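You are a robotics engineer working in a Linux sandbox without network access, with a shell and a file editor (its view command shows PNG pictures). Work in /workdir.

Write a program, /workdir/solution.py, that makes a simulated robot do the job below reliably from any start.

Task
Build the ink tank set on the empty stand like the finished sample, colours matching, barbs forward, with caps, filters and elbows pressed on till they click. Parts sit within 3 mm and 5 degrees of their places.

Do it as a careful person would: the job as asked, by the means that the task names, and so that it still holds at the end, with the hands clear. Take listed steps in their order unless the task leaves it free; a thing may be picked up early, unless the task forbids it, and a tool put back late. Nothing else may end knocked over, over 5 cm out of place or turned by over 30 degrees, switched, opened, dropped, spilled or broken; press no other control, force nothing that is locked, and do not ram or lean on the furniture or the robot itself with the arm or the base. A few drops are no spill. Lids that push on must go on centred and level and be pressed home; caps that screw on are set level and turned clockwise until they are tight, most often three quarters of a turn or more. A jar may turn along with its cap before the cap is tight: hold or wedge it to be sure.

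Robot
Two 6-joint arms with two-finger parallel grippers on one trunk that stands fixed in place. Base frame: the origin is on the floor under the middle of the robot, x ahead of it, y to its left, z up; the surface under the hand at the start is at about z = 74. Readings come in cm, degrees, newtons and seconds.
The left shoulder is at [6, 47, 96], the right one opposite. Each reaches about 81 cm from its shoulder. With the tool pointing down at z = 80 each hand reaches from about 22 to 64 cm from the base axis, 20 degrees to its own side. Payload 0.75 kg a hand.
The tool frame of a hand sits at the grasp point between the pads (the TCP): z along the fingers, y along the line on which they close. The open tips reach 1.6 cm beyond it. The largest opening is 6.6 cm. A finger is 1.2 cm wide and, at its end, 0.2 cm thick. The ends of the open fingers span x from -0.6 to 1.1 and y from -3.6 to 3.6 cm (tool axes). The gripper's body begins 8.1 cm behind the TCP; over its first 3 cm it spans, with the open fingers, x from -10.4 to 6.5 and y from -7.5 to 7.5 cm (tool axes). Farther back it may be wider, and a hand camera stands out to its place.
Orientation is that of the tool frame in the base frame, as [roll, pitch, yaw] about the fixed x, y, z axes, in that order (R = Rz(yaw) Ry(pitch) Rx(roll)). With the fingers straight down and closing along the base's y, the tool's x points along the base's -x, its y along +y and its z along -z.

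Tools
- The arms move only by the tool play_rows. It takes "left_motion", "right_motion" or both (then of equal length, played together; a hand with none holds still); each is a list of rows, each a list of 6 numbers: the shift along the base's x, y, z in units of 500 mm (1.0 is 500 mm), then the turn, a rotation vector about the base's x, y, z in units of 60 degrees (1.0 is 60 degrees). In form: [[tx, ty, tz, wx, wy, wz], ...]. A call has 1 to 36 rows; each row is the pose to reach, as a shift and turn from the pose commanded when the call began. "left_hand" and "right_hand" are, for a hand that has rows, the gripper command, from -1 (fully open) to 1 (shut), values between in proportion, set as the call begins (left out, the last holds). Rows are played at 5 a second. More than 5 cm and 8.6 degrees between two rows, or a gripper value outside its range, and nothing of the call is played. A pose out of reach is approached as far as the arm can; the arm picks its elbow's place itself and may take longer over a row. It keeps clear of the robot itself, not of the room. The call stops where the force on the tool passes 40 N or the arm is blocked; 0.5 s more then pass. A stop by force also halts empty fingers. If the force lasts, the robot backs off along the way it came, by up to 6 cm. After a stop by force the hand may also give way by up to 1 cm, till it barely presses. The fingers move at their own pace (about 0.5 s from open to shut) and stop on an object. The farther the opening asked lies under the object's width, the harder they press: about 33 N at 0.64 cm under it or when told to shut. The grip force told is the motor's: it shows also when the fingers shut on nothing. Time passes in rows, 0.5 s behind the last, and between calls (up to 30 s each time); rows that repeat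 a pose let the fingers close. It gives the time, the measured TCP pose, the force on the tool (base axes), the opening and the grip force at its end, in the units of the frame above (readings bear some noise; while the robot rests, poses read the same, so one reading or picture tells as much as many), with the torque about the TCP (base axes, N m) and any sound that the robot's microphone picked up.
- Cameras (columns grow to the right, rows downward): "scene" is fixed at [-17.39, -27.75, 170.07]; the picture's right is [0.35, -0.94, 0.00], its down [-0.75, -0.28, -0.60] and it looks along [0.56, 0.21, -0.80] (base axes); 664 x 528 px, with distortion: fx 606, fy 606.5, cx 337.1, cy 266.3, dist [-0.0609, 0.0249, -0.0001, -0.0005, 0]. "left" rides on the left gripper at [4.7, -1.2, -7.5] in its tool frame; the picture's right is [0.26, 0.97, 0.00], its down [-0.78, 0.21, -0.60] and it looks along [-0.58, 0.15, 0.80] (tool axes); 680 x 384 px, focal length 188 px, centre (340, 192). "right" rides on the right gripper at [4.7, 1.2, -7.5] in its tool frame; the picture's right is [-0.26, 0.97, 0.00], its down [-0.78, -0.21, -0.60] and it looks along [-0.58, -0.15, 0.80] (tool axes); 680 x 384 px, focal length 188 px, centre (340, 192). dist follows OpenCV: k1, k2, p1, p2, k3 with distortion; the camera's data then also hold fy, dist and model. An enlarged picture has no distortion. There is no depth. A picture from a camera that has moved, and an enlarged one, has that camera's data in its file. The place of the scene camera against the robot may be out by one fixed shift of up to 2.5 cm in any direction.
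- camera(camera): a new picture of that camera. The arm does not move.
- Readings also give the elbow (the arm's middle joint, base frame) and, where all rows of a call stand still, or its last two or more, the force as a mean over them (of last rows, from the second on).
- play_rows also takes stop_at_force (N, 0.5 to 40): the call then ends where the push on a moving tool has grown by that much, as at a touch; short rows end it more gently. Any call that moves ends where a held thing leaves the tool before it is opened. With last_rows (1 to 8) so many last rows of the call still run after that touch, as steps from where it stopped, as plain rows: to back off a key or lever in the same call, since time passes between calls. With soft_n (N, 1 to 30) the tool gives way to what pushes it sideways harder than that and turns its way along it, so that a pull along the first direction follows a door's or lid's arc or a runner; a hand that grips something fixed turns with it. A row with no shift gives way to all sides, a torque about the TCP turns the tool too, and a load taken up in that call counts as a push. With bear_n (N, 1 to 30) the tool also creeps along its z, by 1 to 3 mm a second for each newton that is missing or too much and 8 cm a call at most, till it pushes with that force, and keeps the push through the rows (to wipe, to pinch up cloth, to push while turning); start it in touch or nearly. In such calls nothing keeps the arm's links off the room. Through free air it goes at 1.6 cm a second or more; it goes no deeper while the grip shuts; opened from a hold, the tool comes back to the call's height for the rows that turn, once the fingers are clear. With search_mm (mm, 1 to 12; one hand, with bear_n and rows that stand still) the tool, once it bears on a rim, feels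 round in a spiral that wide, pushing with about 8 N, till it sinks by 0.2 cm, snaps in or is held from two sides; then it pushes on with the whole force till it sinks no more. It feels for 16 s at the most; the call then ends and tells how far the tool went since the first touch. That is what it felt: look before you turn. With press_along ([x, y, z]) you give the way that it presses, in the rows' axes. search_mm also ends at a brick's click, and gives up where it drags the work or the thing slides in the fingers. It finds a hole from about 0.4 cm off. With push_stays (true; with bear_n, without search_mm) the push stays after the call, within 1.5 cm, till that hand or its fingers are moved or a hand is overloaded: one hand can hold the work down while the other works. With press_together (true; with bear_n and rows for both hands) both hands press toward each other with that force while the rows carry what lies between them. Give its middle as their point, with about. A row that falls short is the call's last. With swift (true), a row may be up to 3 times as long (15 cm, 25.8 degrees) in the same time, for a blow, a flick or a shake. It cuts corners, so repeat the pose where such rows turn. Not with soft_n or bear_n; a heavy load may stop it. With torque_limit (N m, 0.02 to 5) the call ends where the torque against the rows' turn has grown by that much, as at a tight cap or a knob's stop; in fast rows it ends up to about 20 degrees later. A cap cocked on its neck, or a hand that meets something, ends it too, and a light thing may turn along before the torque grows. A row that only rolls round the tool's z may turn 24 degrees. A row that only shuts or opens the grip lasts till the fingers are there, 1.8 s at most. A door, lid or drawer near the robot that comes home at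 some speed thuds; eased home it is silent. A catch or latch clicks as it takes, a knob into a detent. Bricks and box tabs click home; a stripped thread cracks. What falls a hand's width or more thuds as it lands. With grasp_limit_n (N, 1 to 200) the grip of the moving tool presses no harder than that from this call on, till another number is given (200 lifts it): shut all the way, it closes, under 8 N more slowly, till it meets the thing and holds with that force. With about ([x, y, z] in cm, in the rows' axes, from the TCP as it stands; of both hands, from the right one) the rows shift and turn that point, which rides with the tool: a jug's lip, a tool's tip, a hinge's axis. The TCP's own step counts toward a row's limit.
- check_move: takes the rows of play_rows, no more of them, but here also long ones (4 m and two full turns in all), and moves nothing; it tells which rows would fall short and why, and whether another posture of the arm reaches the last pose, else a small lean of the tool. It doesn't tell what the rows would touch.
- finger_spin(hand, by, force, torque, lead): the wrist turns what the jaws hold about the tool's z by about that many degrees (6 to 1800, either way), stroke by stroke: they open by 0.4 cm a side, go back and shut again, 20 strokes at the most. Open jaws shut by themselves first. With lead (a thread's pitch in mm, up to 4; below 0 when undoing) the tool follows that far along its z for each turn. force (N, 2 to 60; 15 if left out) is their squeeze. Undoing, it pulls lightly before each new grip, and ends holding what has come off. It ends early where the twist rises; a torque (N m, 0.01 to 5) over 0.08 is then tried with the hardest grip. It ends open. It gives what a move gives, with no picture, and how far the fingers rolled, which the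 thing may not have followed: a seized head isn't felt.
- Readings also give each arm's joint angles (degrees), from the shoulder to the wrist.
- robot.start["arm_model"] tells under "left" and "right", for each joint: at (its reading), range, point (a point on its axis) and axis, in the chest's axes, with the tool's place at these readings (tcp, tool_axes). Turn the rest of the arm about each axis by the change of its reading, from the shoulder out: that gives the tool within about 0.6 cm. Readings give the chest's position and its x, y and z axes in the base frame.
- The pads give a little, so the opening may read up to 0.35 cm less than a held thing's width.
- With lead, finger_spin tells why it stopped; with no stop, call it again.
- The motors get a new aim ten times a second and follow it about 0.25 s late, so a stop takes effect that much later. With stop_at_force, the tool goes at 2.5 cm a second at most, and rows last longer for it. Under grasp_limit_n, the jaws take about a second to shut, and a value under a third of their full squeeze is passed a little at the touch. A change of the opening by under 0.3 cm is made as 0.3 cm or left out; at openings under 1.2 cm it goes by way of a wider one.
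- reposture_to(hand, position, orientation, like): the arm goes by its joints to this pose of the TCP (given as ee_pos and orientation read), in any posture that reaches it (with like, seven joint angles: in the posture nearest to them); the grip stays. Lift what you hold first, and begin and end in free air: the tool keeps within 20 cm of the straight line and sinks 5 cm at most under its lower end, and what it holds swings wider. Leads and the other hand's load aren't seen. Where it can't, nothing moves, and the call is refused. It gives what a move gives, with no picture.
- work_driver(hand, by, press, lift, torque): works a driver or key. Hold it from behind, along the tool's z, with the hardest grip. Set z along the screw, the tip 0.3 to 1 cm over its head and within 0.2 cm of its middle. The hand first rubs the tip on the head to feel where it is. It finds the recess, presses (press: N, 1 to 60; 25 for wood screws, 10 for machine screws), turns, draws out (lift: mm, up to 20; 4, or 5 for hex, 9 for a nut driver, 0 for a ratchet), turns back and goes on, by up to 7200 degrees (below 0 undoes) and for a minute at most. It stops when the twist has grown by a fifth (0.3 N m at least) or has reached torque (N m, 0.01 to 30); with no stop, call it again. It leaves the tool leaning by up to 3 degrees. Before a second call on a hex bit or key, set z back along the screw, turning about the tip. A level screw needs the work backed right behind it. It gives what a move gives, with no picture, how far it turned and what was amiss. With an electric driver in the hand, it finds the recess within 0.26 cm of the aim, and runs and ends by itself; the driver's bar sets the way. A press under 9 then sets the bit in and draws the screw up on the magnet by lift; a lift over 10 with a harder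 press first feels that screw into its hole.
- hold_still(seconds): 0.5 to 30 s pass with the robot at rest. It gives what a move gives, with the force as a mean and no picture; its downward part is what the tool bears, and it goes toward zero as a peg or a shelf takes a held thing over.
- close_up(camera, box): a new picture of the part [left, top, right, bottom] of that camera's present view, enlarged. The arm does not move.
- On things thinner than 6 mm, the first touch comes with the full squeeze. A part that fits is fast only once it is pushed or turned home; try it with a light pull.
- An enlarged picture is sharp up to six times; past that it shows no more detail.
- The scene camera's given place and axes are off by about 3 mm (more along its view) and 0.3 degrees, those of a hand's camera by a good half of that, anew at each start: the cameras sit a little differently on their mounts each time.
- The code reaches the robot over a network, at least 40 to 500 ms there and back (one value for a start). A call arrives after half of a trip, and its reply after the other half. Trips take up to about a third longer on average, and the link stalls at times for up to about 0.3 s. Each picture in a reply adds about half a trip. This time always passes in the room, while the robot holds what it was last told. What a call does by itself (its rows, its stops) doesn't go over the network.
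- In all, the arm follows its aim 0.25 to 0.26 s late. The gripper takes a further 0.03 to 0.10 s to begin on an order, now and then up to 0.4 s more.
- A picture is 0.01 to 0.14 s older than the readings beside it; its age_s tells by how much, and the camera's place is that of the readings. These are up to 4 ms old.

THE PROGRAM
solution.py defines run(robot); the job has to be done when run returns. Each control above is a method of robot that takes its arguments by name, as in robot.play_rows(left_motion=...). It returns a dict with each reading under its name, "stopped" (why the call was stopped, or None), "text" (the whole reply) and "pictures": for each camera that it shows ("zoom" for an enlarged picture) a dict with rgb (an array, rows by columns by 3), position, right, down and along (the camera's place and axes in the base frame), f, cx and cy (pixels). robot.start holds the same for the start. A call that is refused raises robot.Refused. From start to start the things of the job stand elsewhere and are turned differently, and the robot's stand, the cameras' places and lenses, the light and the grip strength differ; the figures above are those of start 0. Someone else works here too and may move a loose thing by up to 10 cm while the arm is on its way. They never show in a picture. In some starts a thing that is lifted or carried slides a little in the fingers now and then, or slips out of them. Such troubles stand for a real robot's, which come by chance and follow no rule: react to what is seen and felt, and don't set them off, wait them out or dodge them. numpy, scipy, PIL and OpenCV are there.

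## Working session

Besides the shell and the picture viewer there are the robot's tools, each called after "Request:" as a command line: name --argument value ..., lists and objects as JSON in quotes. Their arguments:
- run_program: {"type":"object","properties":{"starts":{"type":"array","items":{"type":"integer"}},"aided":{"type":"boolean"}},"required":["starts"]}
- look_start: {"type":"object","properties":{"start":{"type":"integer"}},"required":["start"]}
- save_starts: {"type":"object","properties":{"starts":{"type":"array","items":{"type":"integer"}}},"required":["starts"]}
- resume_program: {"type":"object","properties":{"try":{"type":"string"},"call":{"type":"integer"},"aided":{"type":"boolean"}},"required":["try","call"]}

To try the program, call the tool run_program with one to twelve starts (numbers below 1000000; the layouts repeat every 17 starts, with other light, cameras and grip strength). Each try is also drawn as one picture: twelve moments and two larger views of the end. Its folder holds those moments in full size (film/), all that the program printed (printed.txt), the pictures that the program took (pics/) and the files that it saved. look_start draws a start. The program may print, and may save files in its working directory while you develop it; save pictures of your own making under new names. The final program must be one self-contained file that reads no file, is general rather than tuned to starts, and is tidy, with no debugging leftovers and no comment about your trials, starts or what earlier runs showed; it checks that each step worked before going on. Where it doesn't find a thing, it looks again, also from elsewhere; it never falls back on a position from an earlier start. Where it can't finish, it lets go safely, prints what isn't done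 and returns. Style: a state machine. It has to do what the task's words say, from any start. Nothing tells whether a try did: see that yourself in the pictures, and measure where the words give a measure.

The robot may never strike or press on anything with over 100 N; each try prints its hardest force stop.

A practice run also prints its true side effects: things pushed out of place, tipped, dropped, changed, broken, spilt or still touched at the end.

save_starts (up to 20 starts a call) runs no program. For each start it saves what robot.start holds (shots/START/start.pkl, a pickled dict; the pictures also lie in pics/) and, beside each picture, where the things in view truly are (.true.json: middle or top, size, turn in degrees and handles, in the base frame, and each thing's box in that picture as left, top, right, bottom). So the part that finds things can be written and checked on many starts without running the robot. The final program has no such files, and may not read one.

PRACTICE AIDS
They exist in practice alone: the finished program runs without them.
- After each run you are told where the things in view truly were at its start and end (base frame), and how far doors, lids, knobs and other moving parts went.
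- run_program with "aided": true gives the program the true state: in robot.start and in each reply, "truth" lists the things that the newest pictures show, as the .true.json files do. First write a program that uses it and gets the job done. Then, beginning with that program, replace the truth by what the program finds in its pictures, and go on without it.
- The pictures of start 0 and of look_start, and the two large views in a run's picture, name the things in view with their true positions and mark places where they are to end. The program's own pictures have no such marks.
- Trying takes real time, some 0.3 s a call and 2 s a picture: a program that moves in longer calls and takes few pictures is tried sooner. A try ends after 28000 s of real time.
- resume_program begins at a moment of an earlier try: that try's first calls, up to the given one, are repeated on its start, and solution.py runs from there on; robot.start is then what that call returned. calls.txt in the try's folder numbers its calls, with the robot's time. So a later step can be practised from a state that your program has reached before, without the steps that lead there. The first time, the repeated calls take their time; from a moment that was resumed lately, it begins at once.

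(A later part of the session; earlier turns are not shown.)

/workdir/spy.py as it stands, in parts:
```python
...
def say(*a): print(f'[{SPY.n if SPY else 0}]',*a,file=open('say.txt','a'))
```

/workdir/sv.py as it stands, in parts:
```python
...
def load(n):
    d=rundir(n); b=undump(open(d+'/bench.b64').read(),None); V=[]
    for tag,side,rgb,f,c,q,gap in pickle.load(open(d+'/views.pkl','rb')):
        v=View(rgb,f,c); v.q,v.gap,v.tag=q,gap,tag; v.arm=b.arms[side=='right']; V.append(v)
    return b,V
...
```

```bash
cd /workdir && cat > lg.sh <<'E'
#!/bin/sh
# lg.sh rundir from to [all]
awk -v a=$2 -v b=$3 '{n=substr($1,2)+0; if(substr($1,1,1)!="["||(n>=a&&n<=b))print}' runs/$1/say.txt | cut -c1-${W:-170} | if [ -z "$4" ]; then grep -v -E "^\[[0-9]*\] +(see|id|at grasp|change|stand) |GRIP|CHECK_HOLD|CARRY|INSERT|PRESS|RELEASE|INSPECT|CHOOSE|ALIGN|SET_DOWN"; else cat; fi
E
chmod +x lg.sh; ./lg.sh 021_start19 312 999
```

```text
[312]   settle 2.6 1.2 0.9 1.0 0.6
[312]   over [ 1.2 -0.4 23.2 -0.5 -0.5 -0.4] F[ 1.6 -1.  -0.7]
[313]   sunk [-0.2  0.8 13.3 -0.   0.1 -0.1] F[-0.5  1.6  0.5]
[314]   sunk [-0.2  0.9 10.4  0.   0.2 -0.1] F[ 0.8 -0.6  2. ]
[315]   lowered [-0.1  1.4  4.2 -0.1 -0.1 -0.1] F[ 1.8 -2.4  1.9]
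[316]   pushed 5 [-1.4  2.3  0.8 -0.2  0.3  0.1] F[ 2.   0.1 -0.1]
[321]   PLACED grey plate True [ 0.14 -0.22  0.18  0.    0.26 -0.07]
[321] LOCATE red cap t=657 cpu=244
[321]   plan red cap 2.8 2 | r1.6 [ 29. -32.] h-75 l20 c0.1 > [49.  1.] h45 l20 c0.2
[328]   gap 1.39 1.6
[330]   plan red cap 2.7 3 | r1.5 [ 29. -32.] h-75 l20 c0.0 > [49.  1.] h60 l21 c0.2
[342]   settle 1.5 1.1 0.6
[342]   over [ 0.7  1.5 15.2  0.6 -0.9  0. ] F[2.6 2.4 0.2]
[343]   sunk [-0.7  1.7  9.1  0.6 -0.6  0.2] F[-0.4  0.7  3.8]
[344]   sunk [ 0.3  1.7  8.7  0.7 -0.6 -0.3] F[0.4 0.4 7.9]
[346]    TEXT the right tool went since the first touch: [-0.03, -0.27, -0.66] | stopped in row 1 (right hand): it sank and bears again, or is held from two sides; the co
[346]   felt [-0.3 -0.8  2.1  0.6 -0.4  0. ] F[-0.3  0.3  1.9]
[347]    TEXT heard: snap
[347]   pushed 12 [-0.3 -1.2  0.8  0.8 -0.5  0.1] F[ 2.1  1.9 12.9]
[352]   PLACED red cap True [-0.79 -1.28  2.61  0.45 -0.24 -0.  ]
[352] LOCATE white filter t=713 cpu=248
[352]   plan white filter 3.1 26 | l1.7 [36. -5.] h-0 l30 c0.3 > [51.  1.] h-0 l30 c0.3
[359]   gap 1.54 1.7
[361]   plan white filter 2.8 5 | l1.6 [37. -5.] h0 l30 c0.0 > [51.  1.] h-15 l32 c0.3
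[372]   settle 1.4 2.5 0.8 0.8 1.4 0.5
[372]   over [ 0.4 -0.3 14.  -0.1 -0.   0.1] F[-1.8  4.5 -0.5]
[373]   sunk [0.  1.1 5.  0.4 0.3 0.1] F[-1.2  1.7  1.3]
[374]   lowered [0.3 1.  3.9 0.4 0.2 0.1] F[ 1.4 -2.1  1.3]
[375]   pushed 12 [-1.3  1.2  2.2  0.3  0.7  0.2] F[ 0.5 -1.5 10.4]
[376]   pushed 18 [-3.1  3.5 -2.7  0.2  1.2  0.6] F[ 5.5 -6.2 14.5]
[377]   pushed 24 [-4.   4.6 -3.4 -0.1  1.5  1.1] F[ 4.6 -2.8 17.9]
[378]   pushed 30 [-5.3  5.7 -5.5 -0.4  1.9  1.5] F[ 6.9 -5.9 22.8]
[379] SETBACK white filter it does not go home
[379] BACK_OFF white filter t=765 cpu=251
[382] SETBACK white filter it has moved in the fingers
[383]   plan white filter 5.7 30 | l1.6 [52.  1.] h-14 l30 c0.0 > [30. -7.] h-91 l7 c0.0 | l1.7 [30. -7.] h0 l30 c0.3 > [51.  1.] h-0 l30 c0.4
[387]   lower 0.5 0.5380926117187528 [-0.4 -0.6  1.4]
[388]   lower 1.0 0.5479595891071085 [-2.3  3.1  6.6]
[392] LOCATE white filter t=785 cpu=253
[392]   plan white filter 3.2 28 | l1.7 [30. -7.] h-120 l30 c0.3 > [51.  1.] h-0 l30 c0.4
[398]   gap 1.55 1.7
[400]   plan white filter 2.9 8 | l1.6 [30. -6.] h-121 l29 c0.0 > [51.  1.] h-0 l31 c0.4
[415]   settle 1.9 0.8 1.2 0.9 1.1 0.5
[415]   over [ 1.  -0.4 16.1 -0.8 -0.5 -0. ] F[-3.   5.  -1.6]
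[416]   sunk [ 0.3  1.2  3.6 -0.1  0.   0.3] F[-3.9  5.9 -0.2]
[417]   pushed 12 [ 0.5  1.6  0.8 -0.4  0.1  0.5] F[ 7.  -7.9 11.8]
[418]    TEXT heard: snap
[418]   pushed 18 [-0.1  2.  -0.1 -0.8  0.2  0.9] F[  8.1 -10.4  15. ]
[423]   PLACED white filter True [ 1.98  0.09 -1.36 -0.48  0.19  0.  ]
[423] LOCATE red elbow t=834 cpu=258
[423]   plan red elbow 2.9 2 | r1.3 [ 33. -19.] h-165 l25 c0.2 > [45.  1.] h-1 l25 c0.2
[430]   gap 1.19 1.3
[432]   plan red elbow 2.7 2 | r1.3 [ 33. -19.] h-165 l25 c0.0 > [45.  1.] h-1 l25 c0.2
[444]   settle 1.4 1.0 0.7 0.2
[444]   over [ 1.1  1.6 14.4  1.  -0.3 -0.3] F[ 0.7  1.8 -0.3]
[445]   sunk [-0.4 -0.4  5.3  0.4 -0.1 -0.4] F[0.6 1.6 2.4]
[446]   sunk [-0.4 -0.7  1.6  0.3  0.  -0.4] F[0.3 0.1 2.6]
[447]   pushed 12 [-0.4 -0.7  1.3  0.6  0.1 -0.7] F[1.4 1.3 7.4]
[448]   pushed 18 [-0.3 -0.6  1.2  1.4  0.3 -1.3] F[ 9.2 10.4 13.6]
[449]    TEXT heard: snap
[449]   pushed 24 [-0.  -0.6 -0.1  2.   0.3 -1.9] F[ 9.  11.9 16.7]
[454]   PLACED red elbow True [-0.22  0.11  0.85  0.68  0.16 -2.28]
[454] LOCATE blue cap t=894 cpu=263
[454]   plan blue cap 5.4 61 | r1.6 [ 26. -45.] h0 l15 c0.1 > [30. -7.] h0 l15 c0.1 | l1.6 [30. -7.] h-120 l15 c0.1 > [49.  5.] h-75 l15 c0.1
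[460]   gap 1.38 1.6
[462]   plan blue cap 5.3 6 | r1.5 [ 26. -45.] h0 l15 c0.0 > [30. -7.] h-0 l15 c0.1 | l1.6 [30. -7.] h-120 l15 c0.1 > [49.  5.] h-75 l15 c0.1
[466]   lower 0.5 0.3803619944780934 [-0.4  0.1  1.6]
[467]   lower 1.0 0.5302528957759023 [-0.6 -1.4  8. ]
[471] LOCATE blue cap t=925 cpu=266
[471]   plan blue cap 2.7 4 | l1.6 [30. -7.] h-60 l15 c0.1 > [49.  5.] h-75 l15 c0.1
[478]   gap 1.34 1.6
[480]   plan blue cap 2.6 2 | l1.4 [30. -7.] h-60 l15 c0.0 > [49.  5.] h-0 l16 c0.1
[491]   settle 1.1 0.4
[491]   over [ 0.8 -0.4 13.9 -0.5 -0.6  0.1] F[ 3.1 -3.   0.3]
[492]   sunk [-1.2  0.8  4.4  0.1  0.   0.1] F[-2.   2.5  1.6]
[493]    TEXT heard: snap
[493]   pushed 12 [-1.5  0.4  1.1 -0.3  0.4  0.4] F[ 5.7 -5.8  8.9]
[498]   PLACED blue cap True [-1.43 -0.37  1.88 -0.08 -0.07  0.  ]
[498] LOCATE white filter t=968 cpu=272
[498]   plan white filter 3.1 11 | l1.7 [ 36. -11.] h-90 l31 c0.3 > [51.  5.] h-1 l30 c0.3
[504]   gap 1.55 1.7
[506]   plan white filter 2.8 2 | l1.6 [ 36. -11.] h-90 l29 c0.0 > [51.  5.] h-0 l30 c0.3
[517]   settle 1.5 0.2
[517]   over [ 1.3 -1.2 17.1 -1.1 -0.5 -0. ] F[ 3.6 -3.8 -0.1]
[518]   sunk [-0.3 -0.1  6.8 -0.5  0.  -0.3] F[-1.2  0.7  5.4]
[519]   sunk [ 0.5 -0.2  6.7 -0.4 -0.2 -0.4] F[-1.8  2.5  7.6]
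[521]    TEXT the left tool went since the first touch: [0.37, -0.08, -0.62] | stopped in row 1 (left hand): it sank and bears again, or is held from two sides; the comma
[521]   felt [ 3.8 -0.7  0.5  0.2  0.4 -1.1] F[-0.1 -0.2  3.3]
[521] END real 1910 cpu 277
```

View /workdir/runs/021_start19/film.png

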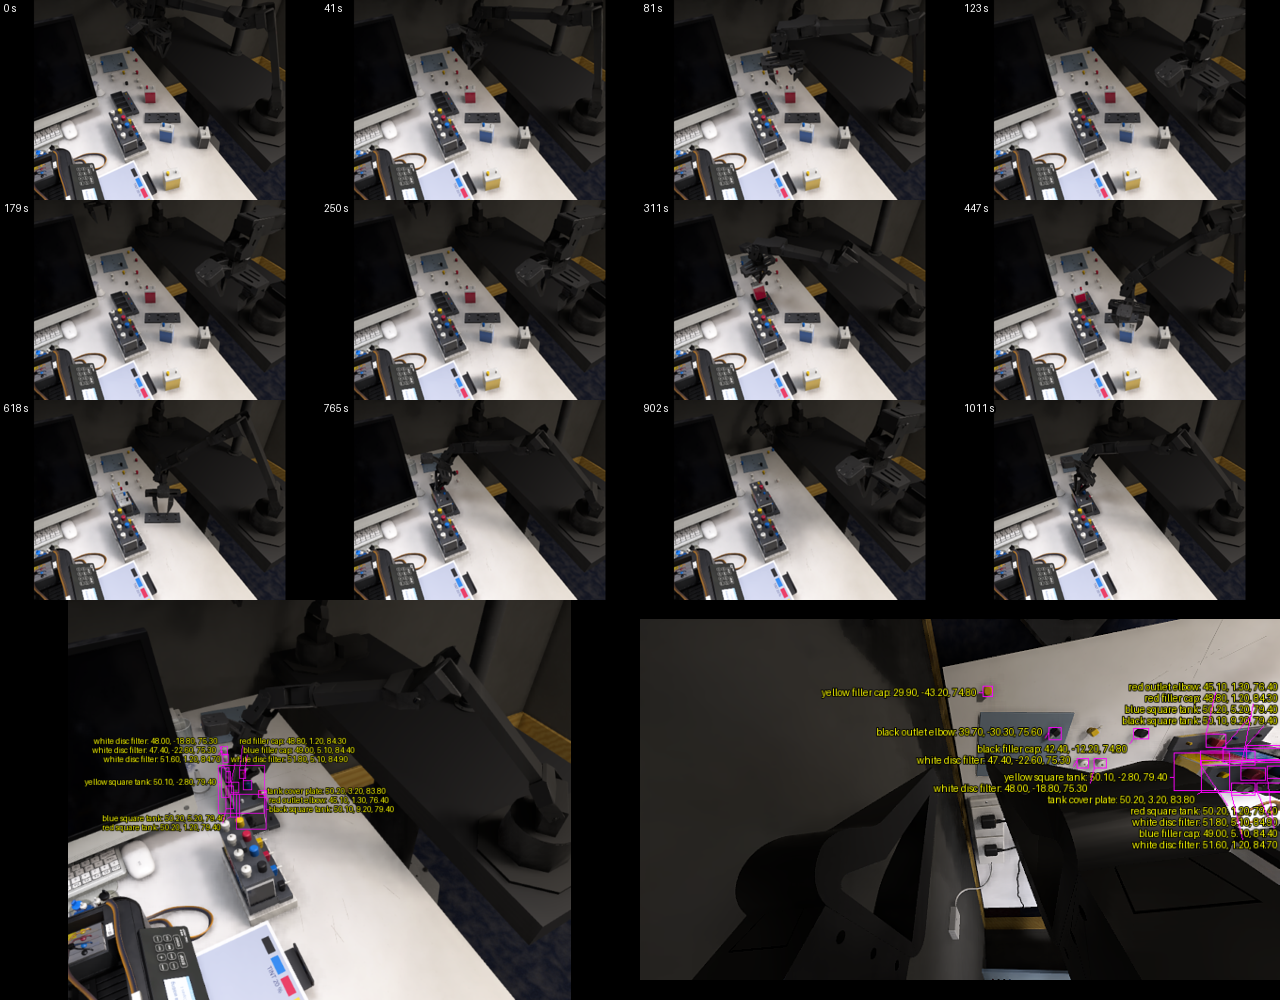

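```bash
cd /workdir && grep -E "PARTS" runs/021_start22/say.txt; ./lg.sh 021_start22 100 999 | grep -v -E "gap|settle" | head -150
```

```text
[142] PARTS 13 ['bla cap', 'bla elbow', 'blu cap', 'blu elbow', 'gre peg board', 'red cap', 'red elbow', 'whi filter', 'whi filter', 'whi filter', 'whi filter', 'yel cap', 'yel elbow']
[142] PARTS 13 ['bla cap', 'bla elbow', 'blu cap', 'blu elbow', 'gre peg board', 'red cap', 'red elbow', 'whi filter', 'whi filter', 'whi filter', 'whi filter', 'yel cap'
[142] SEARCH red tank t=266 cpu=176
[171] LOCATE red tank t=369 cpu=211
[171]   plan red tank 5.2 2 | l1.0 [44. 30.] h-84 l40 c1.3 > [60.  1.] h-45 l40 c1.3
[179]   plan red tank 3.1 2 | l1.0 [44. 30.] h-84 l40 c0.0 > [60.  1.] h-45 l40 c0.6
[194]   over [ 2.2 -1.9 30.6 -0.3 -1.   0.2] F[-0.6  1.1 -1.6]
[195]   sunk [ 0.   1.  16.8  0.4 -0.5  0.2] F[-5.2  5.1 -1. ]
[196]   lowered [ 0.4  0.4  3.5  0.1 -0.7  0.2] F[ 0.7 -0.5  0.6]
[197]   pushed 5 [-1.   2.5 -0.2  0.4 -0.5  0.1] F[ 1.8 -2.2  2.5]
[202]   PLACED red tank True [-0.15  0.16 -0.3   0.27  0.4   0.15]
[202] LOCATE blue tank t=434 cpu=215
[202]   plan blue tank 7.2 31 | l5.2 [52. 31.] h136 l1 c0.0 > [41. 25.] h-30 l0 c0.0 | l1.0 [41. 25.] h30 l30 c1.0 > [60.  5.] h-30 l30 c1.1
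[212]   plan blue tank 7.2 13 | l5.2 [52. 30.] h136 l1 c0.0 > [41. 25.] h-30 l0 c0.0 | l1.0 [41. 25.] h30 l30 c1.0 > [60.  5.] h-30 l30 c1.1
[216]   lower 0.5 0.3483258765702857 [-1.9  0.6  5.7]
[217]   lower 1.0 0.38017939194800476 [-4.9  3.8 16. ]
[221] LOCATE blue tank t=473 cpu=218
[221]   plan blue tank 4.7 10 | l1.0 [40. 25.] h30 l30 c1.1 > [60.  5.] h-30 l30 c1.1
[231]   plan blue tank 2.9 2 | l1.0 [40. 25.] h31 l30 c0.0 > [60.  5.] h-30 l29 c0.4
[241]   over [ 0.8  0.  23.4 -0.3 -0.3  0. ] F[ 2.  -0.6 -1.8]
[242]   sunk [-1.1  0.8 18.2 -0.1  0.1  0. ] F[-1.3  1.2  0.3]
[243]   lowered [-2.4  0.8  1.3 -0.5 -0.2 -0.2] F[1.5 0.  0.5]
[244]   pushed 5 [-2.4  0.5  0.1 -0.6 -0.2 -0.2] F[ 4.4 -3.9  5.3]
[249]   PLACED blue tank True [ 0.08 -0.73  0.06 -0.4   0.01 -0.09]
[249] LOCATE yellow tank t=517 cpu=222
[249]   plan yellow tank 8.0 8 | l3.6 [53. 21.] h-161 l0 c0.0 > [41. 17.] h-150 l0 c0.0 | r1.0 [41. 17.] h60 l40 c1.5 > [60. -3.] h30 l40 c1.5
[259]   plan yellow tank 8.0 4 | l3.6 [53. 21.] h-161 l1 c0.0 > [41. 17.] h-150 l1 c0.0 | r1.0 [41. 17.] h60 l40 c1.5 > [60. -3.] h30 l40 c1.5
[263]   lower 0.5 0.28564428201212877 [ 0.2 -0.4  0.2]
[264]   lower 1.0 0.4967448277101596 [ 0.4 -0.3  6.4]
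[268] LOCATE yellow tank t=551 cpu=225
[268]   plan yellow tank 5.6 2 | r1.0 [40. 17.] h45 l45 c1.6 > [60. -3.] h15 l45 c1.5
[278]   plan yellow tank 3.2 2 | r1.0 [40. 18.] h45 l45 c0.0 > [60. -3.] h14 l44 c0.7
[291]   over [ 1.1  0.3 24.8  0.5 -0.   0.4] F[-2.6 -3.1 -1.6]
[292]   sunk [ 0.6  1.5 21.1  0.6  0.1  0.5] F[-3.7 -4.7  3.2]
[293]   sunk [ 2.1  2.1 21.3  0.7 -0.4  0.4] F[-2.  -0.9  7.9]
[295]    TEXT the right tool went since the first touch: [-0.54, -0.34, -2.07] | stopped in row 1 (right hand): it sank and bears again, or is held from two sides; the co
[295]   felt [-2.5 -1.7  0.9  0.8 -0.8 -0.4] F[0.2 0.9 0. ]
[296]   pushed 5 [-2.3 -1.1  0.6  0.8 -0.9 -0.3] F[5.4 5.7 8.7]
[301]   PLACED yellow tank True [ 0.3   0.35  0.71  0.15 -0.32  0.19]
[301] SEARCH black tank t=613 cpu=228
[321] LOCATE black tank t=653 cpu=240
[321]   plan black tank 4.4 12 | l1.0 [50. 44.] h77 l25 c1.0 > [60.  9.] h-30 l25 c1.0
[329]   plan black tank 2.7 2 | l1.0 [50. 44.] h77 l25 c0.0 > [60.  9.] h-30 l25 c0.2
[342]   over [ 2.3 -0.8 30.  -0.3 -0.8  0.1] F[-3.4  1.5 -1.9]
[343]   sunk [-1.4  0.9 14.7  0.4  0.2  0.2] F[-5.   3.4 -0.6]
[344]   lowered [-2.   1.3  1.7  0.2  0.1  0.5] F[ 0.7 -1.7 -0.8]
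[345]   pushed 5 [-1.6  1.   0.7  0.  -0.1  0.4] F[ 7.6 -6.3  6.4]
[350]   PLACED black tank True [ 0.3  -0.4   0.82 -0.26 -0.35 -0.16]
[350] LOCATE grey plate t=710 cpu=245
[350]   plan grey plate 8.3 8 | l2.2 [45.  6.] h8 l45 c1.0 > [60.  3.] h-0 l45 c4.9
[358]   plan grey plate 6.5 2 | l2.2 [45.  6.] h9 l45 c0.0 > [60.  3.] h-0 l45 c4.0
[367]   over [ 0.7 -0.2 22.5  0.1 -0.  -0. ] F[-0.9  1.  -1. ]
[368]   sunk [-1.4  1.4 10.   0.4  0.4  0.3] F[-4.   5.7  1.2]
[369]   lowered [-1.2  0.5  0.9  0.  -0.2  0.2] F[ 2.2 -3.8  2.7]
[370]   pushed 5 [-2.5  1.1  1.3 -0.  -0.1  0.1] F[-0.2  1.8  4.2]
[375]   PLACED grey plate True [ 0.7   0.69  0.19 -0.07  0.03  0.29]
[375] LOCATE red cap t=748 cpu=249
[375]   plan red cap 3.9 8 | r1.6 [ 50. -22.] h-45 l40 c0.6 > [59.  1.] h45 l40 c0.8
[384]   plan red cap 3.7 3 | r1.5 [ 50. -22.] h-45 l39 c0.0 > [59.  1.] h45 l39 c1.2
[397]   over [-0.4 -0.3  8.6  0.  -0.8 -0.2] F[-3.2 -3.4 -1.3]
[398]   sunk [-0.4  0.6  8.1  0.3 -1.  -0.2] F[-4.6 -4.7  0.9]
[399]   sunk [-0.4 -0.2  4.4 -0.1 -0.9 -0.2] F[-4.  -2.7  0.3]
[400]    TEXT heard: snap
[400]   pushed 12 [-2.3 -3.   1.2 -0.4 -1.1 -0.1] F[ 5.6  4.4 11.3]
[405]   PLACED red cap True [-1.25 -1.55  2.87 -0.6  -0.01 -0.  ]
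[405] LOCATE white filter t=799 cpu=253
[405]   plan white filter 7.0 30 | r1.7 [ 38. -29.] h-30 l4 c0.0 > [40. -3.] h120 l5 c0.0 | l1.7 [40. -3.] h0 l45 c0.7 > [62.  1.] h-30 l45 c1.3
[415]   plan white filter 7.0 7 | r1.6 [ 39. -29.] h-30 l5 c0.0 > [40.  1.] h-150 l6 c0.0 | l1.7 [40.  1.] h15 l45 c0.7 > [62.  1.] h-30 l45 c1.3
[420]   lower 0.5 0.42102792878587536 [2.6 3.3 8.7]
[421]   lower 1.0 0.421080811339408 [ 0.9  2.  10.3]
[425] LOCATE white filter t=838 cpu=256
[425]   plan white filter 4.5 5 | l1.7 [40.  1.] h15 l45 c0.7 > [62.  1.] h-30 l45 c1.3
[428] SETBACK white filter it is not where it was
[428] LOCATE white filter t=852 cpu=257
[428]   plan white filter 7.0 30 | r1.7 [ 38. -39.] h15 l5 c0.0 > [40. -3.] h120 l5 c0.0 | l1.7 [40. -3.] h0 l45 c0.7 > [62.  1.] h-30 l45 c1.3
[438]   plan white filter 7.0 7 | r1.7 [ 39. -39.] h15 l4 c0.0 > [40. -3.] h120 l5 c0.0 | l1.7 [40. -3.] h0 l45 c0.7 > [62.  1.] h-30 l45 c1.3
[442]   lower 0.5 0.4303505332307793 [1.9 1.6 0.3]
[443]   lower 1.0 0.5079217304720203 [-2.2 -3.1  4.8]
[447] LOCATE white filter t=890 cpu=260
[447]   plan white filter 4.5 5 | l1.7 [41. -3.] h0 l45 c0.7 > [62.  1.] h-30 l45 c1.3
[450] SETBACK white filter it is not where it was
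[450] LOCATE white filter t=902 cpu=262
[450]   plan white filter 7.2 176 | r1.7 [ 60. -38.] h45 l19 c0.1 > [40.  1.] h0 l20 c0.1 | l1.7 [40.  1.] h15 l45 c0.7 > [62.  1.] h-30 l45 c1.3
[461]   plan white filter 7.1 10 | r1.7 [ 61. -38.] h46 l18 c0.0 > [40.  1.] h-0 l20 c0.1 | l1.7 [40.  1.] h15 l45 c0.7 > [62.  1.] h-30 l45 c1.3
[465]   lower 0.5 0.07055861395751606 [ 0.9  7.  17.4]
[466]   lower 1.0 0.1229193003123612 [-2.4 -0.3 19.2]
[470] LOCATE white filter t=942 cpu=265
[470]   plan white filter 4.4 6 | l1.7 [41.  2.] h-120 l44 c0.6 > [62.  1.] h-30 l45 c1.3
[473] SETBACK white filter it lies otherwise
[473] LOCATE white filter t=954 cpu=266
[473]   plan white filter 4.5 5 | l1.7 [41. -3.] h0 l45 c0.7 > [62.  1.] h-30 l45 c1.3
[475] SETBACK white filter it is not where it was
[475] LOCATE white filter t=962 cpu=267
[475]   plan white filter 7.0 31 | r1.7 [ 53. -47.] h0 l0 c0.0 > [40. -3.] h0 l0 c0.0 | l1.7 [40. -3.] h0 l45 c0.7 > [62.  1.] h-30 l45 c1.3
[485]   plan white filter 7.0 7 | r1.6 [ 53. -48.] h-0 l1 c0.0 > [40. -3.] h-0 l1 c0.0 | l1.7 [40. -3.] h0 l45 c0.7 > [62.  1.] h-30 l45 c1.3
[489]   lower 0.5 0.0032563890168972875 [ 0.9  0.  16.9]
[493] LOCATE white filter t=998 cpu=270
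[493]   plan white filter 4.4 5 | l1.7 [41. -3.] h-106 l44 c0.6 > [62.  1.] h-30 l45 c1.3
[496] SETBACK white filter it is not where it was
[496] END real 1760 cpu 271
```

```bash
cd /workdir && ./lg.sh 021_start22 421 429 1;  ./lg.sh 021_start22 446 451 1; ls runs/021_start22 | grep -E "d04(0[89]|1|2|5)" | head -30; cat mont.py
```

```text
[421]   lower 1.0 0.421080811339408 [ 0.9  2.  10.3]
[421] RELEASE white filter t=834 cpu=255
[424] INSPECT white filter t=838 cpu=255
[425]   see filter 0.68 n168 s1.9 [-0.2 -0.3 -0.4  0.2 -1.  -0. ]
[425] CHOOSE white filter t=838 cpu=256
[425] LOCATE white filter t=838 cpu=256
[425]   plan white filter 4.5 5 | l1.7 [40.  1.] h15 l45 c0.7 > [62.  1.] h-30 l45 c1.3
[428]   id [-19.2  -2.    1.1] black cap 0.57 t90; black elbow 0.52 t0;
[428] SETBACK white filter it is not where it was
[428] CHOOSE white filter t=852 cpu=257
[428] LOCATE white filter t=852 cpu=257
[428]   plan white filter 7.0 30 | r1.7 [ 38. -39.] h15 l5 c0.0 > [40. -3.] h120 l5 c0.0 | l1.7 [40. -3.] h0 l45 c0.7 > [62.  1.] h-30 l45 c1.3
[446] INSPECT white filter t=890 cpu=260
[447]   see filter 0.71 n158 s1.2 [-0.   0.  -1.1 -0.3  0.3 -0. ]
[447] CHOOSE white filter t=890 cpu=260
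[447] LOCATE white filter t=890 cpu=260
[447]   plan white filter 4.5 5 | l1.7 [41. -3.] h0 l45 c0.7 > [62.  1.] h-30 l45 c1.3
[450]   id [-19.1  -6.3   1.1] black cap 0.57 t90; black elbow 0.54 t0;
[450] SETBACK white filter it is not where it was
[450] CHOOSE white filter t=902 cpu=262
[450] LOCATE white filter t=902 cpu=262
[450]   plan white filter 7.2 176 | r1.7 [ 60. -38.] h45 l19 c0.1 > [40.  1.] h0 l20 c0.1 | l1.7 [40.  1.] h15 l45 c0.7 > [62.  1.] h-30 l45 c1.3
d0409_filter.jpg
d0415_held.jpg
d0418_held.jpg
d0425_filter.jpg
d0428_id.jpg
d0450_id.jpg
d0453_id.jpg
d0455_filter.jpg
import sys,cv2,numpy as np
def mont(files,out,cols=2,scale=1.0):
    ims=[cv2.imread(f) if isinstance(f,str) else f for f in files]
    h=max(i.shape[0] for i in ims); w=max(i.shape[1] for i in ims)
    rows=(len(ims)+cols-1)//cols
    M=np.zeros((rows*h,cols*w,3),np.uint8)
    for k,i in enumerate(ims):
        M[k//cols*h:k//cols*h+i.shape[0],k%cols*w:k%cols*w+i.shape[1]]=i
    if scale!=1: M=cv2.resize(M,None,fx=scale,fy=scale,interpolation=cv2.INTER_AREA if scale<1 else cv2.INTER_CUBIC)
    cv2.imwrite(out,M)
if __name__=='__main__':
    mont(sys.argv[4:],sys.argv[1],int(sys.argv[2]),float(sys.argv[3]))
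```

```bash
cd /workdir && grep -E "PARTS" runs/021_start23/say.txt runs/021_start18/say.txt; grep -E "SETBACK|SEARCH|PLACED|snap|END|Trace|Error" runs/021_start23/say.txt | cut -c1-150; echo; grep -E "SETBACK|SEARCH|PLACED|snap|END|Trace|Error| stand " runs/021_start18/say.txt | cut -c1-150
```

```text
runs/021_start23/say.txt:[123] PARTS 15 ['bla cap', 'bla cap', 'bla elbow', 'blu cap', 'blu elbow', 'gre peg board', 'gre plate', 'red cap', 'red elbow', 'whi filter', 'whi filter', 'whi filter', 'whi filter', 'yel cap', 'yel elbow']
runs/021_start18/say.txt:[134] PARTS 16 ['bla cap', 'bla elbow', 'bla tank', 'bla tank', 'blu cap', 'blu elbow', 'gre peg board', 'red cap', 'red elbow', 'whi filter', 'whi filter', 'whi filter', 'whi filter', 'whi filter', 'yel cap', 'yel elbow']
[123] SEARCH red tank t=258 cpu=152
[163]   PLACED red tank True [-0.71 -0.07 -0.51 -0.1   0.77 -0.08]
[163] SEARCH blue tank t=358 cpu=169
[267]   PLACED blue tank True [ 0.01 -0.09 -0.64 -0.01  0.45  0.03]
[315]   PLACED yellow tank True [-0.14 -0.42  0.26 -0.38  0.14  0.49]
[342]   PLACED black tank True [ 0.65  0.35 -0.33  0.19 -0.29  0.06]
[365]   PLACED grey plate True [ 0.07 -0.09  0.53  0.24  0.65  0.34]
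[392]    TEXT heard: snap
[397]   PLACED red cap True [-1.11 -1.57  3.77  0.05  0.17  0.  ]
[420]    TEXT heard: snap
[425]   PLACED white filter True [ 1.18  0.08 -0.53  0.61  0.2  -0.  ]
[434] SETBACK red elbow the hand is empty
[434] SEARCH red elbow t=899 cpu=295
[457] SETBACK red elbow the hand is empty
[457] SEARCH red elbow t=937 cpu=311
[482] SETBACK red elbow the hand is empty
[482] SEARCH red elbow t=976 cpu=329
[502] END real 1821 cpu 352

[9]   stand 0.93 1166 [-9.78 10.49  0.59 -0.16  2.78  1.49]
[11]   stand 0.92 1162 [ 1.47 -1.27  0.11  0.04  0.48  0.07]
[13]   stand 0.93 939 [-2.02 -0.17 -0.24  0.04 -0.14  0.12]
[15]   stand 0.88 1164 [ 0.52  0.3   0.2  -0.04  0.03 -0.03]
[17]   stand 0.91 1148 [-0.06 -0.92 -1.67 -0.05  0.29 -0.11]
[26]   stand 0.86 974 [-5.97  2.1  -4.87  1.97  1.71 -0.75]
[28]   stand 0.92 1162 [0.91 0.19 1.54 0.22 0.2  0.1 ]
[30]   stand 0.9 1162 [ 2.12 -3.23  0.51 -0.33  0.52 -0.62]
[32]   stand 0.88 1153 [ 0.33  0.5  -1.31 -0.02 -0.67 -0.01]
[34]   stand 0.91 1166 [-0.03  1.02  0.24  0.25  0.23  0.28]
[134] SEARCH red tank t=247 cpu=170
[455] END real 1635 cpu 479
```

```bash
cd /workdir && ./lg.sh 021_start23 425 435 1; ./lg.sh 021_start18 134 460 1| awk '$0~/ 0\.(6[2-9]|[7-9][0-9]) t[0-9]*; [a-z]/' | head -40; python3 mont.py m.png 2 1 runs/021_start22/d0425_filter.jpg runs/021_start22/d0428_id.jpg runs/021_start22/d0418_held.jpg $(ls runs/021_start23/d04{2[6-9],3[0-4]}_* 2>/dev/null)
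```

```text
[425]   see set 0.70 n869 s0.8 [ 0.  -0.7 -2.2  0.2  0.2 -0.1]
[425]   PLACED white filter True [ 1.18  0.08 -0.53  0.61  0.2  -0.  ]
[425] CHOOSE white filter t=882 cpu=294
[425] LOCATE red elbow t=882 cpu=294
[425]   plan red elbow 5.3 10 | r1.3 [ 22. -37.] h-103 l15 c2.6 > [40.  1.] h-1 l15 c0.2
[427]   id [-23.4 -38.9   1. ] red elbow 0.89 t0; red elbow 0.58 t0;
[427]   change [-4.19  0.87 -0.03  0.22  0.06 -0.06]
[427] GRIP red elbow t=889 cpu=295
[429]   see elbow 0.88 n160 s0.4 [-0.3  0.  -0.5  0.2  0.1 -0.1]
[432]   at grasp [-0.73 -1.91 21.17 -0.65  0.37  0.02]
[433]   gap 0.0 1.3
[434] CHECK_HOLD red elbow t=899 cpu=295
[434] SETBACK red elbow the hand is empty
[434] CHOOSE red elbow t=899 cpu=295
[434] SEARCH red elbow t=899 cpu=295
[138]   id [-16.4  -3.7   1.1] grey plate 0.88 t1; grey plate 0.72 t1;
[143]   id [-17.    6.1   1. ] yellow cap 0.65 t90; yellow elbow 0.54 t90;
[151]   id [-12.  -13.4   0.8] white filter 0.71 t0; white cap 0.39 t0;
[156]   id [-15.2   7.6   4.8] yellow tank 0.87 t0; black tank 0.46 t90;
[163]   id [ -7.8 -30.2   4.8] black tank 0.63 t0; black tank 0.42 t0;
[165]   id [-15.9 -24.9   1. ] white filter 0.83 t0; black elbow 0.42 t0;
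[183]   id [-18.6 -34.8   1.5] blue cap 0.70 t1; blue cap 0.62 t180;
[211]   id [ -1.1 -48.7   0.9] black elbow 0.76 t0; black elbow 0.59 t0;
[272]   id [ -3.7 -13.    1. ] blue elbow 0.63 t0; blue elbow 0.43 t0;
[276]   id [-15.3  24.1   0.5] black elbow 0.64 t0; black cap 0.62 t90;
[278]   id [-18.5  20.9   1. ] black elbow 0.79 t0; black elbow 0.62 t0;
[288]   id [-17.9 -19.7   0.9] black cap 0.66 t0; black elbow 0.61 t90;
[303]   id [-0.  29.4  1.1] red elbow 0.63 t0; red elbow 0.63 t1;
[371]   id [-24.1 -19.4   1. ] red cap 0.68 t180; red cap 0.65 t90;
[372]   id [-17.8 -20.    1.1] black cap 0.79 t0; black elbow 0.57 t0;
[382]   id [-19.3  17.8   1.4] black elbow 0.74 t0; black elbow 0.69 t0;
[384]   id [-15.4  22.4   0.8] black cap 0.76 t90; black elbow 0.70 t0;
[396]   id [-21.3 -43.6   0.1] yellow elbow 0.71 t0; yellow elbow 0.63 t90;
```

View /workdir/m.png

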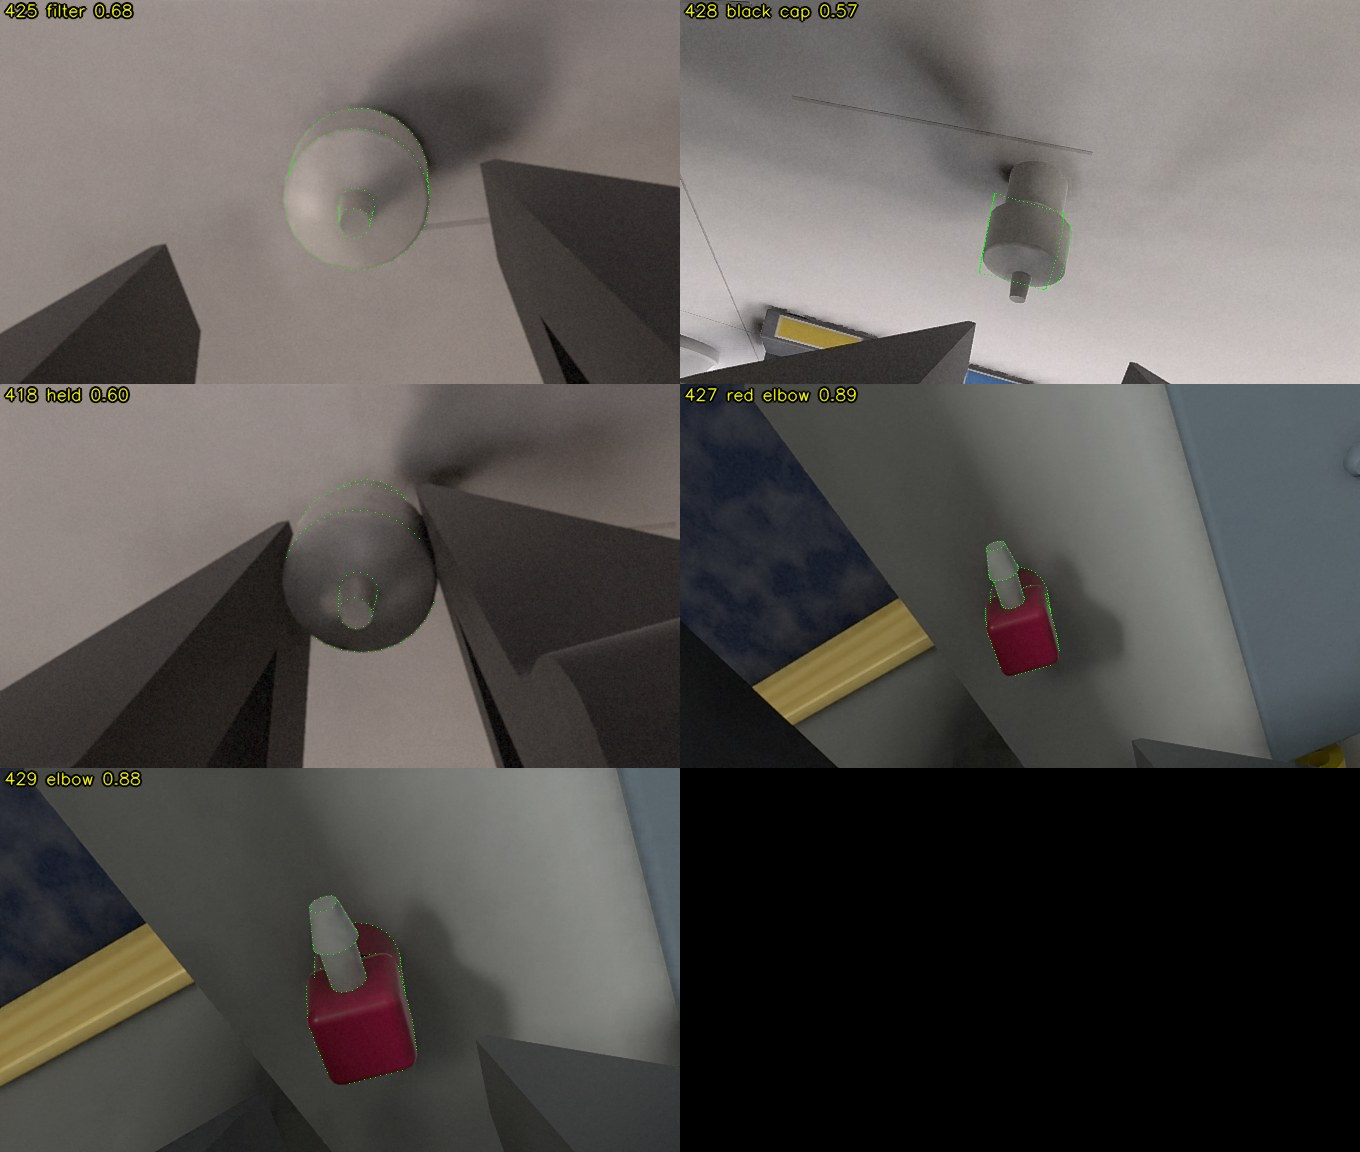

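```bash
cd /workdir && cat > q.py <<'E'
import pickle,sys,numpy as np
from lib import *
np.set_printoptions(precision=2,suppress=True,linewidth=200)
L=pickle.load(open(f'runs/{sys.argv[1]}/log.pkl','rb')); off=int(sys.argv[4]) if len(sys.argv)>4 else 0
for n in range(int(sys.argv[2]),int(sys.argv[3])+1):
    name,kw,r=L[n-off]
    if name=='close_up': print(n,'pic'); continue
    s='left' if 'left_motion' in kw else 'right'
    print(n,s[0],len(kw[s+'_motion']),np.array(kw[s+'_motion'][-1])*([50]*3+[60]*3),r[s+'_ee_pos'],r[s+'_joint angles'],'F',r[s+'_wrist_force'],r[s+'_finger_gap'],[l for l in r['text'].split('\n') if not l.startswith(('left','right','chest','time','stops so'))])
E
python3 q.py 021_start23 426 434; ./lg.sh 021_start23 447 458 1 | grep -E "plan|grasp"; cat runs/021_start23/calls.txt | sed -n 430,433p | cut -c1-200; ls runs/021_start23/film
```

```text
426 r 20 [-23.51 -38.55 -10.74  14.83  15.37 -98.23] [22.42, -36.01, 81.8] [45.3, 0.6, 0.0, 145.5, -16.0, 45.7, 160.1] F [0.7, 0.9, 2.3] 2.73 []
427 pic
428 r 6 [-0.37  0.05 -3.63  2.56  0.96 -0.14] [22.19, -35.97, 78.58] [43.9, 6.9, 0.0, 147.4, -16.1, 36.1, 160.1] F [1.2, 1.3, 2.2] 2.73 []
429 pic
430 r 5 [-0.18  0.05 -1.95  0.51  0.35 -0.09] [22.17, -35.99, 78.57] [43.9, 6.9, 0.0, 147.5, -16.1, 36.1, 160.1] F [0.3, 0.2, 1.0] 2.73 []
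431 r 5 [-0.11  0.03 -1.09  0.32  0.21 -0.06] [22.06, -36.1, 78.59] [43.8, 6.9, 0.0, 147.5, -15.9, 36.4, 159.8] F [0.2, 1.8, 0.6] 2.73 []
432 r 5 [-0.05  0.09 -1.1   0.45  0.03 -0.07] [22.03, -36.16, 78.71] [43.8, 6.6, 0.0, 147.5, -15.7, 36.9, 159.7] F [1.4, 1.6, -1.4] 2.73 []
433 r 1 [ 0.24  0.23  1.15  0.15 -0.37 -0.1 ] [21.87, -36.32, 79.59] [44.0, 4.5, 0.0, 147.5, -15.4, 39.3, 159.5] F [0.0, 0.1, -3.4] 0.0 []
434 r 5 [ 0.1   0.11  2.62 -0.1  -0.59 -0.4 ] [21.96, -36.24, 82.25] [44.1, -1.5, 0.0, 146.3, -13.5, 46.1, 157.6] F [-1.1, -0.2, -3.3] 0.0 []
[448]   plan red elbow 9.3 90 | r1.3 [ 22. -37.] h77 l0 c4.1 > [25. -7.] h-30 l0 c0.0 | r1.3 [25. -7.] h150 l20 c0.1 > [40.  1.] h-1 l20 c0.1
[455]   at grasp [-2.73 -1.57 29.15 -0.25  1.15  1.36]
430 893.7 s play_rows
431 894.9 s play_rows
432 896.0 s play_rows
433 897.0 s play_rows
00_0s.png
01_40s.png
02_72s.png
03_114s.png
04_169s.png
05_247s.png
06_310s.png
07_433s.png
08_608s.png
09_796s.png
10_889s.png
11_1011s.png
```

View /workdir/runs/021_start23/film.png

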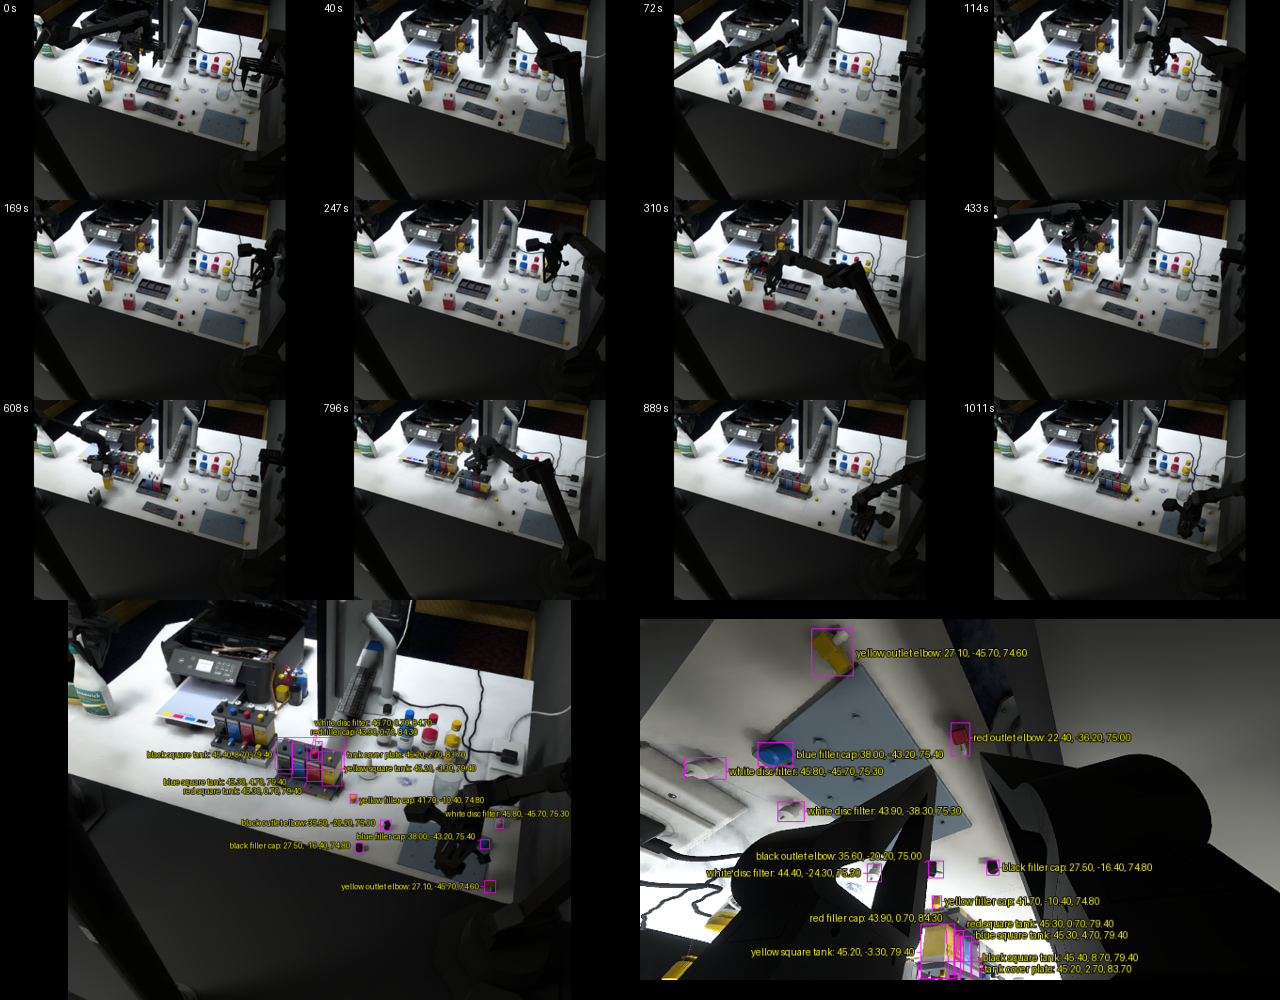

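```bash
cd /workdir && python3 - <<'E'
import pickle,glob,numpy as np
L=pickle.load(open('runs/021_start23/log.pkl','rb'))
print(L[0][2]['arm_model']['right']['range'])
print(L[0][2]['arm_model']['left']['range'])
for f in sorted(glob.glob('runs/02*/log.pkl')):
    L=pickle.load(open(f,'rb'))
    q=np.array([r['right_joint angles'] for _,_,r in L if 'right_joint angles' in r]); p=np.array([r['left_joint angles'] for _,_,r in L if 'left_joint angles' in r])
    print(f,q[:,3].max(),p[:,3].max())
E
python3 q.py 021_start23 449 457;python3 q.py 021_start23 474 482; ./lg.sh 021_start23 470 484 1 | grep -E "plan|grasp"
```

```text
[[-175.0, 175.0], [-104.0, 70.0], [0.0, 0.0], [2.0, 178.0], [-175.0, 175.0], [-105.0, 126.0], [-175.0, 175.0]]
[[-175.0, 175.0], [-104.0, 70.0], [0.0, 0.0], [2.0, 178.0], [-175.0, 175.0], [-105.0, 126.0], [-175.0, 175.0]]
runs/020_start18/log.pkl 109.6 132.8
runs/020_start19/log.pkl 109.8 115.3
runs/020_start22/log.pkl 109.9 119.7
runs/020_start23/log.pkl 116.7 116.2
runs/021_start18/log.pkl 109.4 109.6
runs/021_start19/log.pkl 141.5 137.4
runs/021_start22/log.pkl 121.9 119.7
runs/021_start23/log.pkl 154.5 137.9
449 r 28 [-11.62  -6.64 -19.21  -7.56  13.7  157.43] [22.43, -36.07, 83.09] [34.3, -9.7, 0.0, 151.4, -1.1, 37.4, -42.2] F [1.5, 1.3, 2.1] 2.68 []
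450 pic
451 r 6 [-0.25  0.31 -4.82  0.8  -1.97  1.01] [22.29, -35.93, 79.46] [35.2, -1.4, 0.0, 154.2, -2.3, 25.0, -40.8] F [1.6, -0.9, 2.0] 2.68 []
452 pic
453 r 6 [-0.08  0.12 -2.73  0.43 -0.6  -0.92] [22.26, -35.95, 79.44] [35.2, -1.3, 0.0, 154.3, -2.3, 25.0, -40.8] F [0.8, 0.1, 2.1] 2.68 []
454 r 6 [-0.11  0.16 -2.13  0.41 -0.49 -0.52] [22.17, -36.02, 79.46] [35.2, -1.4, 0.0, 154.3, -2.3, 25.2, -40.8] F [2.8, 0.9, -2.1] 2.68 []
455 r 6 [-0.02  0.18 -2.12  0.52 -0.62 -0.62] [22.02, -36.03, 79.56] [35.4, -1.8, 0.0, 154.5, -2.4, 25.6, -40.8] F [2.9, 1.0, -2.3] 2.68 []
456 r 1 [ 0.26  0.17  0.85  0.34 -0.24 -0.04] [21.88, -36.07, 80.27] [35.3, -4.0, 0.0, 154.4, -1.7, 27.8, -41.8] F [0.0, 0.6, -3.4] 0.0 []
457 r 5 [ 0.18  0.14  2.46  0.3  -0.47  0.4 ] [21.96, -36.01, 82.61] [35.4, -9.9, 0.0, 153.1, -1.4, 34.9, -42.4] F [0.4, -0.6, -4.2] 0.0 []
474 r 12 [-17.26  10.83 -17.42 -17.76  -1.54 -21.91] [22.27, -36.27, 83.67] [35.8, -12.7, 0.0, 152.7, -4.0, 37.4, -37.9] F [1.0, 0.4, 1.1] 2.7 []
475 pic
476 r 7 [-0.07  0.52 -5.38  1.36  0.84 -0.11] [22.33, -35.84, 79.66] [36.0, -2.0, 0.0, 154.3, -3.8, 25.0, -37.3] F [0.7, 0.0, 1.7] 2.7 []
477 pic
478 r 6 [-0.08 -0.02 -2.91  0.4   0.07  1.11] [22.31, -35.85, 79.64] [36.0, -2.0, 0.0, 154.4, -3.7, 25.0, -37.3] F [0.6, 0.0, 1.7] 2.7 []
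479 r 6 [-0.11  0.02 -2.42  0.48  0.15  0.76] [22.26, -35.86, 79.62] [36.0, -2.0, 0.0, 154.4, -3.7, 25.0, -37.4] F [1.2, 1.6, -1.0] 2.7 []
480 r 6 [-0.07  0.03 -2.39  0.5   0.1   0.56] [22.16, -35.94, 79.62] [36.0, -2.0, 0.0, 154.5, -3.7, 25.2, -37.4] F [3.0, 1.8, -2.9] 2.7 []
481 r 1 [ 0.25  0.26  0.75  0.34 -0.44 -0.3 ] [21.97, -35.99, 80.25] [35.9, -3.9, 0.0, 154.5, -2.9, 27.2, -38.5] F [0.0, 0.1, -3.9] 0.0 []
482 r 5 [ 0.07  0.2   2.38  0.47 -0.25  0.17] [21.98, -35.92, 82.45] [36.1, -9.8, 0.0, 153.4, -2.4, 33.9, -38.9] F [-0.4, -0.4, -4.2] 0.0 []
[473]   plan red elbow 9.6 95 | r1.3 [ 22. -37.] h76 l0 c4.4 > [25. -7.] h-30 l0 c0.0 | r1.3 [25. -7.] h150 l20 c0.1 > [40.  1.] h-1 l20 c0.1
[480]   at grasp [-1.26 -0.77 29.46 -0.49  0.27 -0.63]
```

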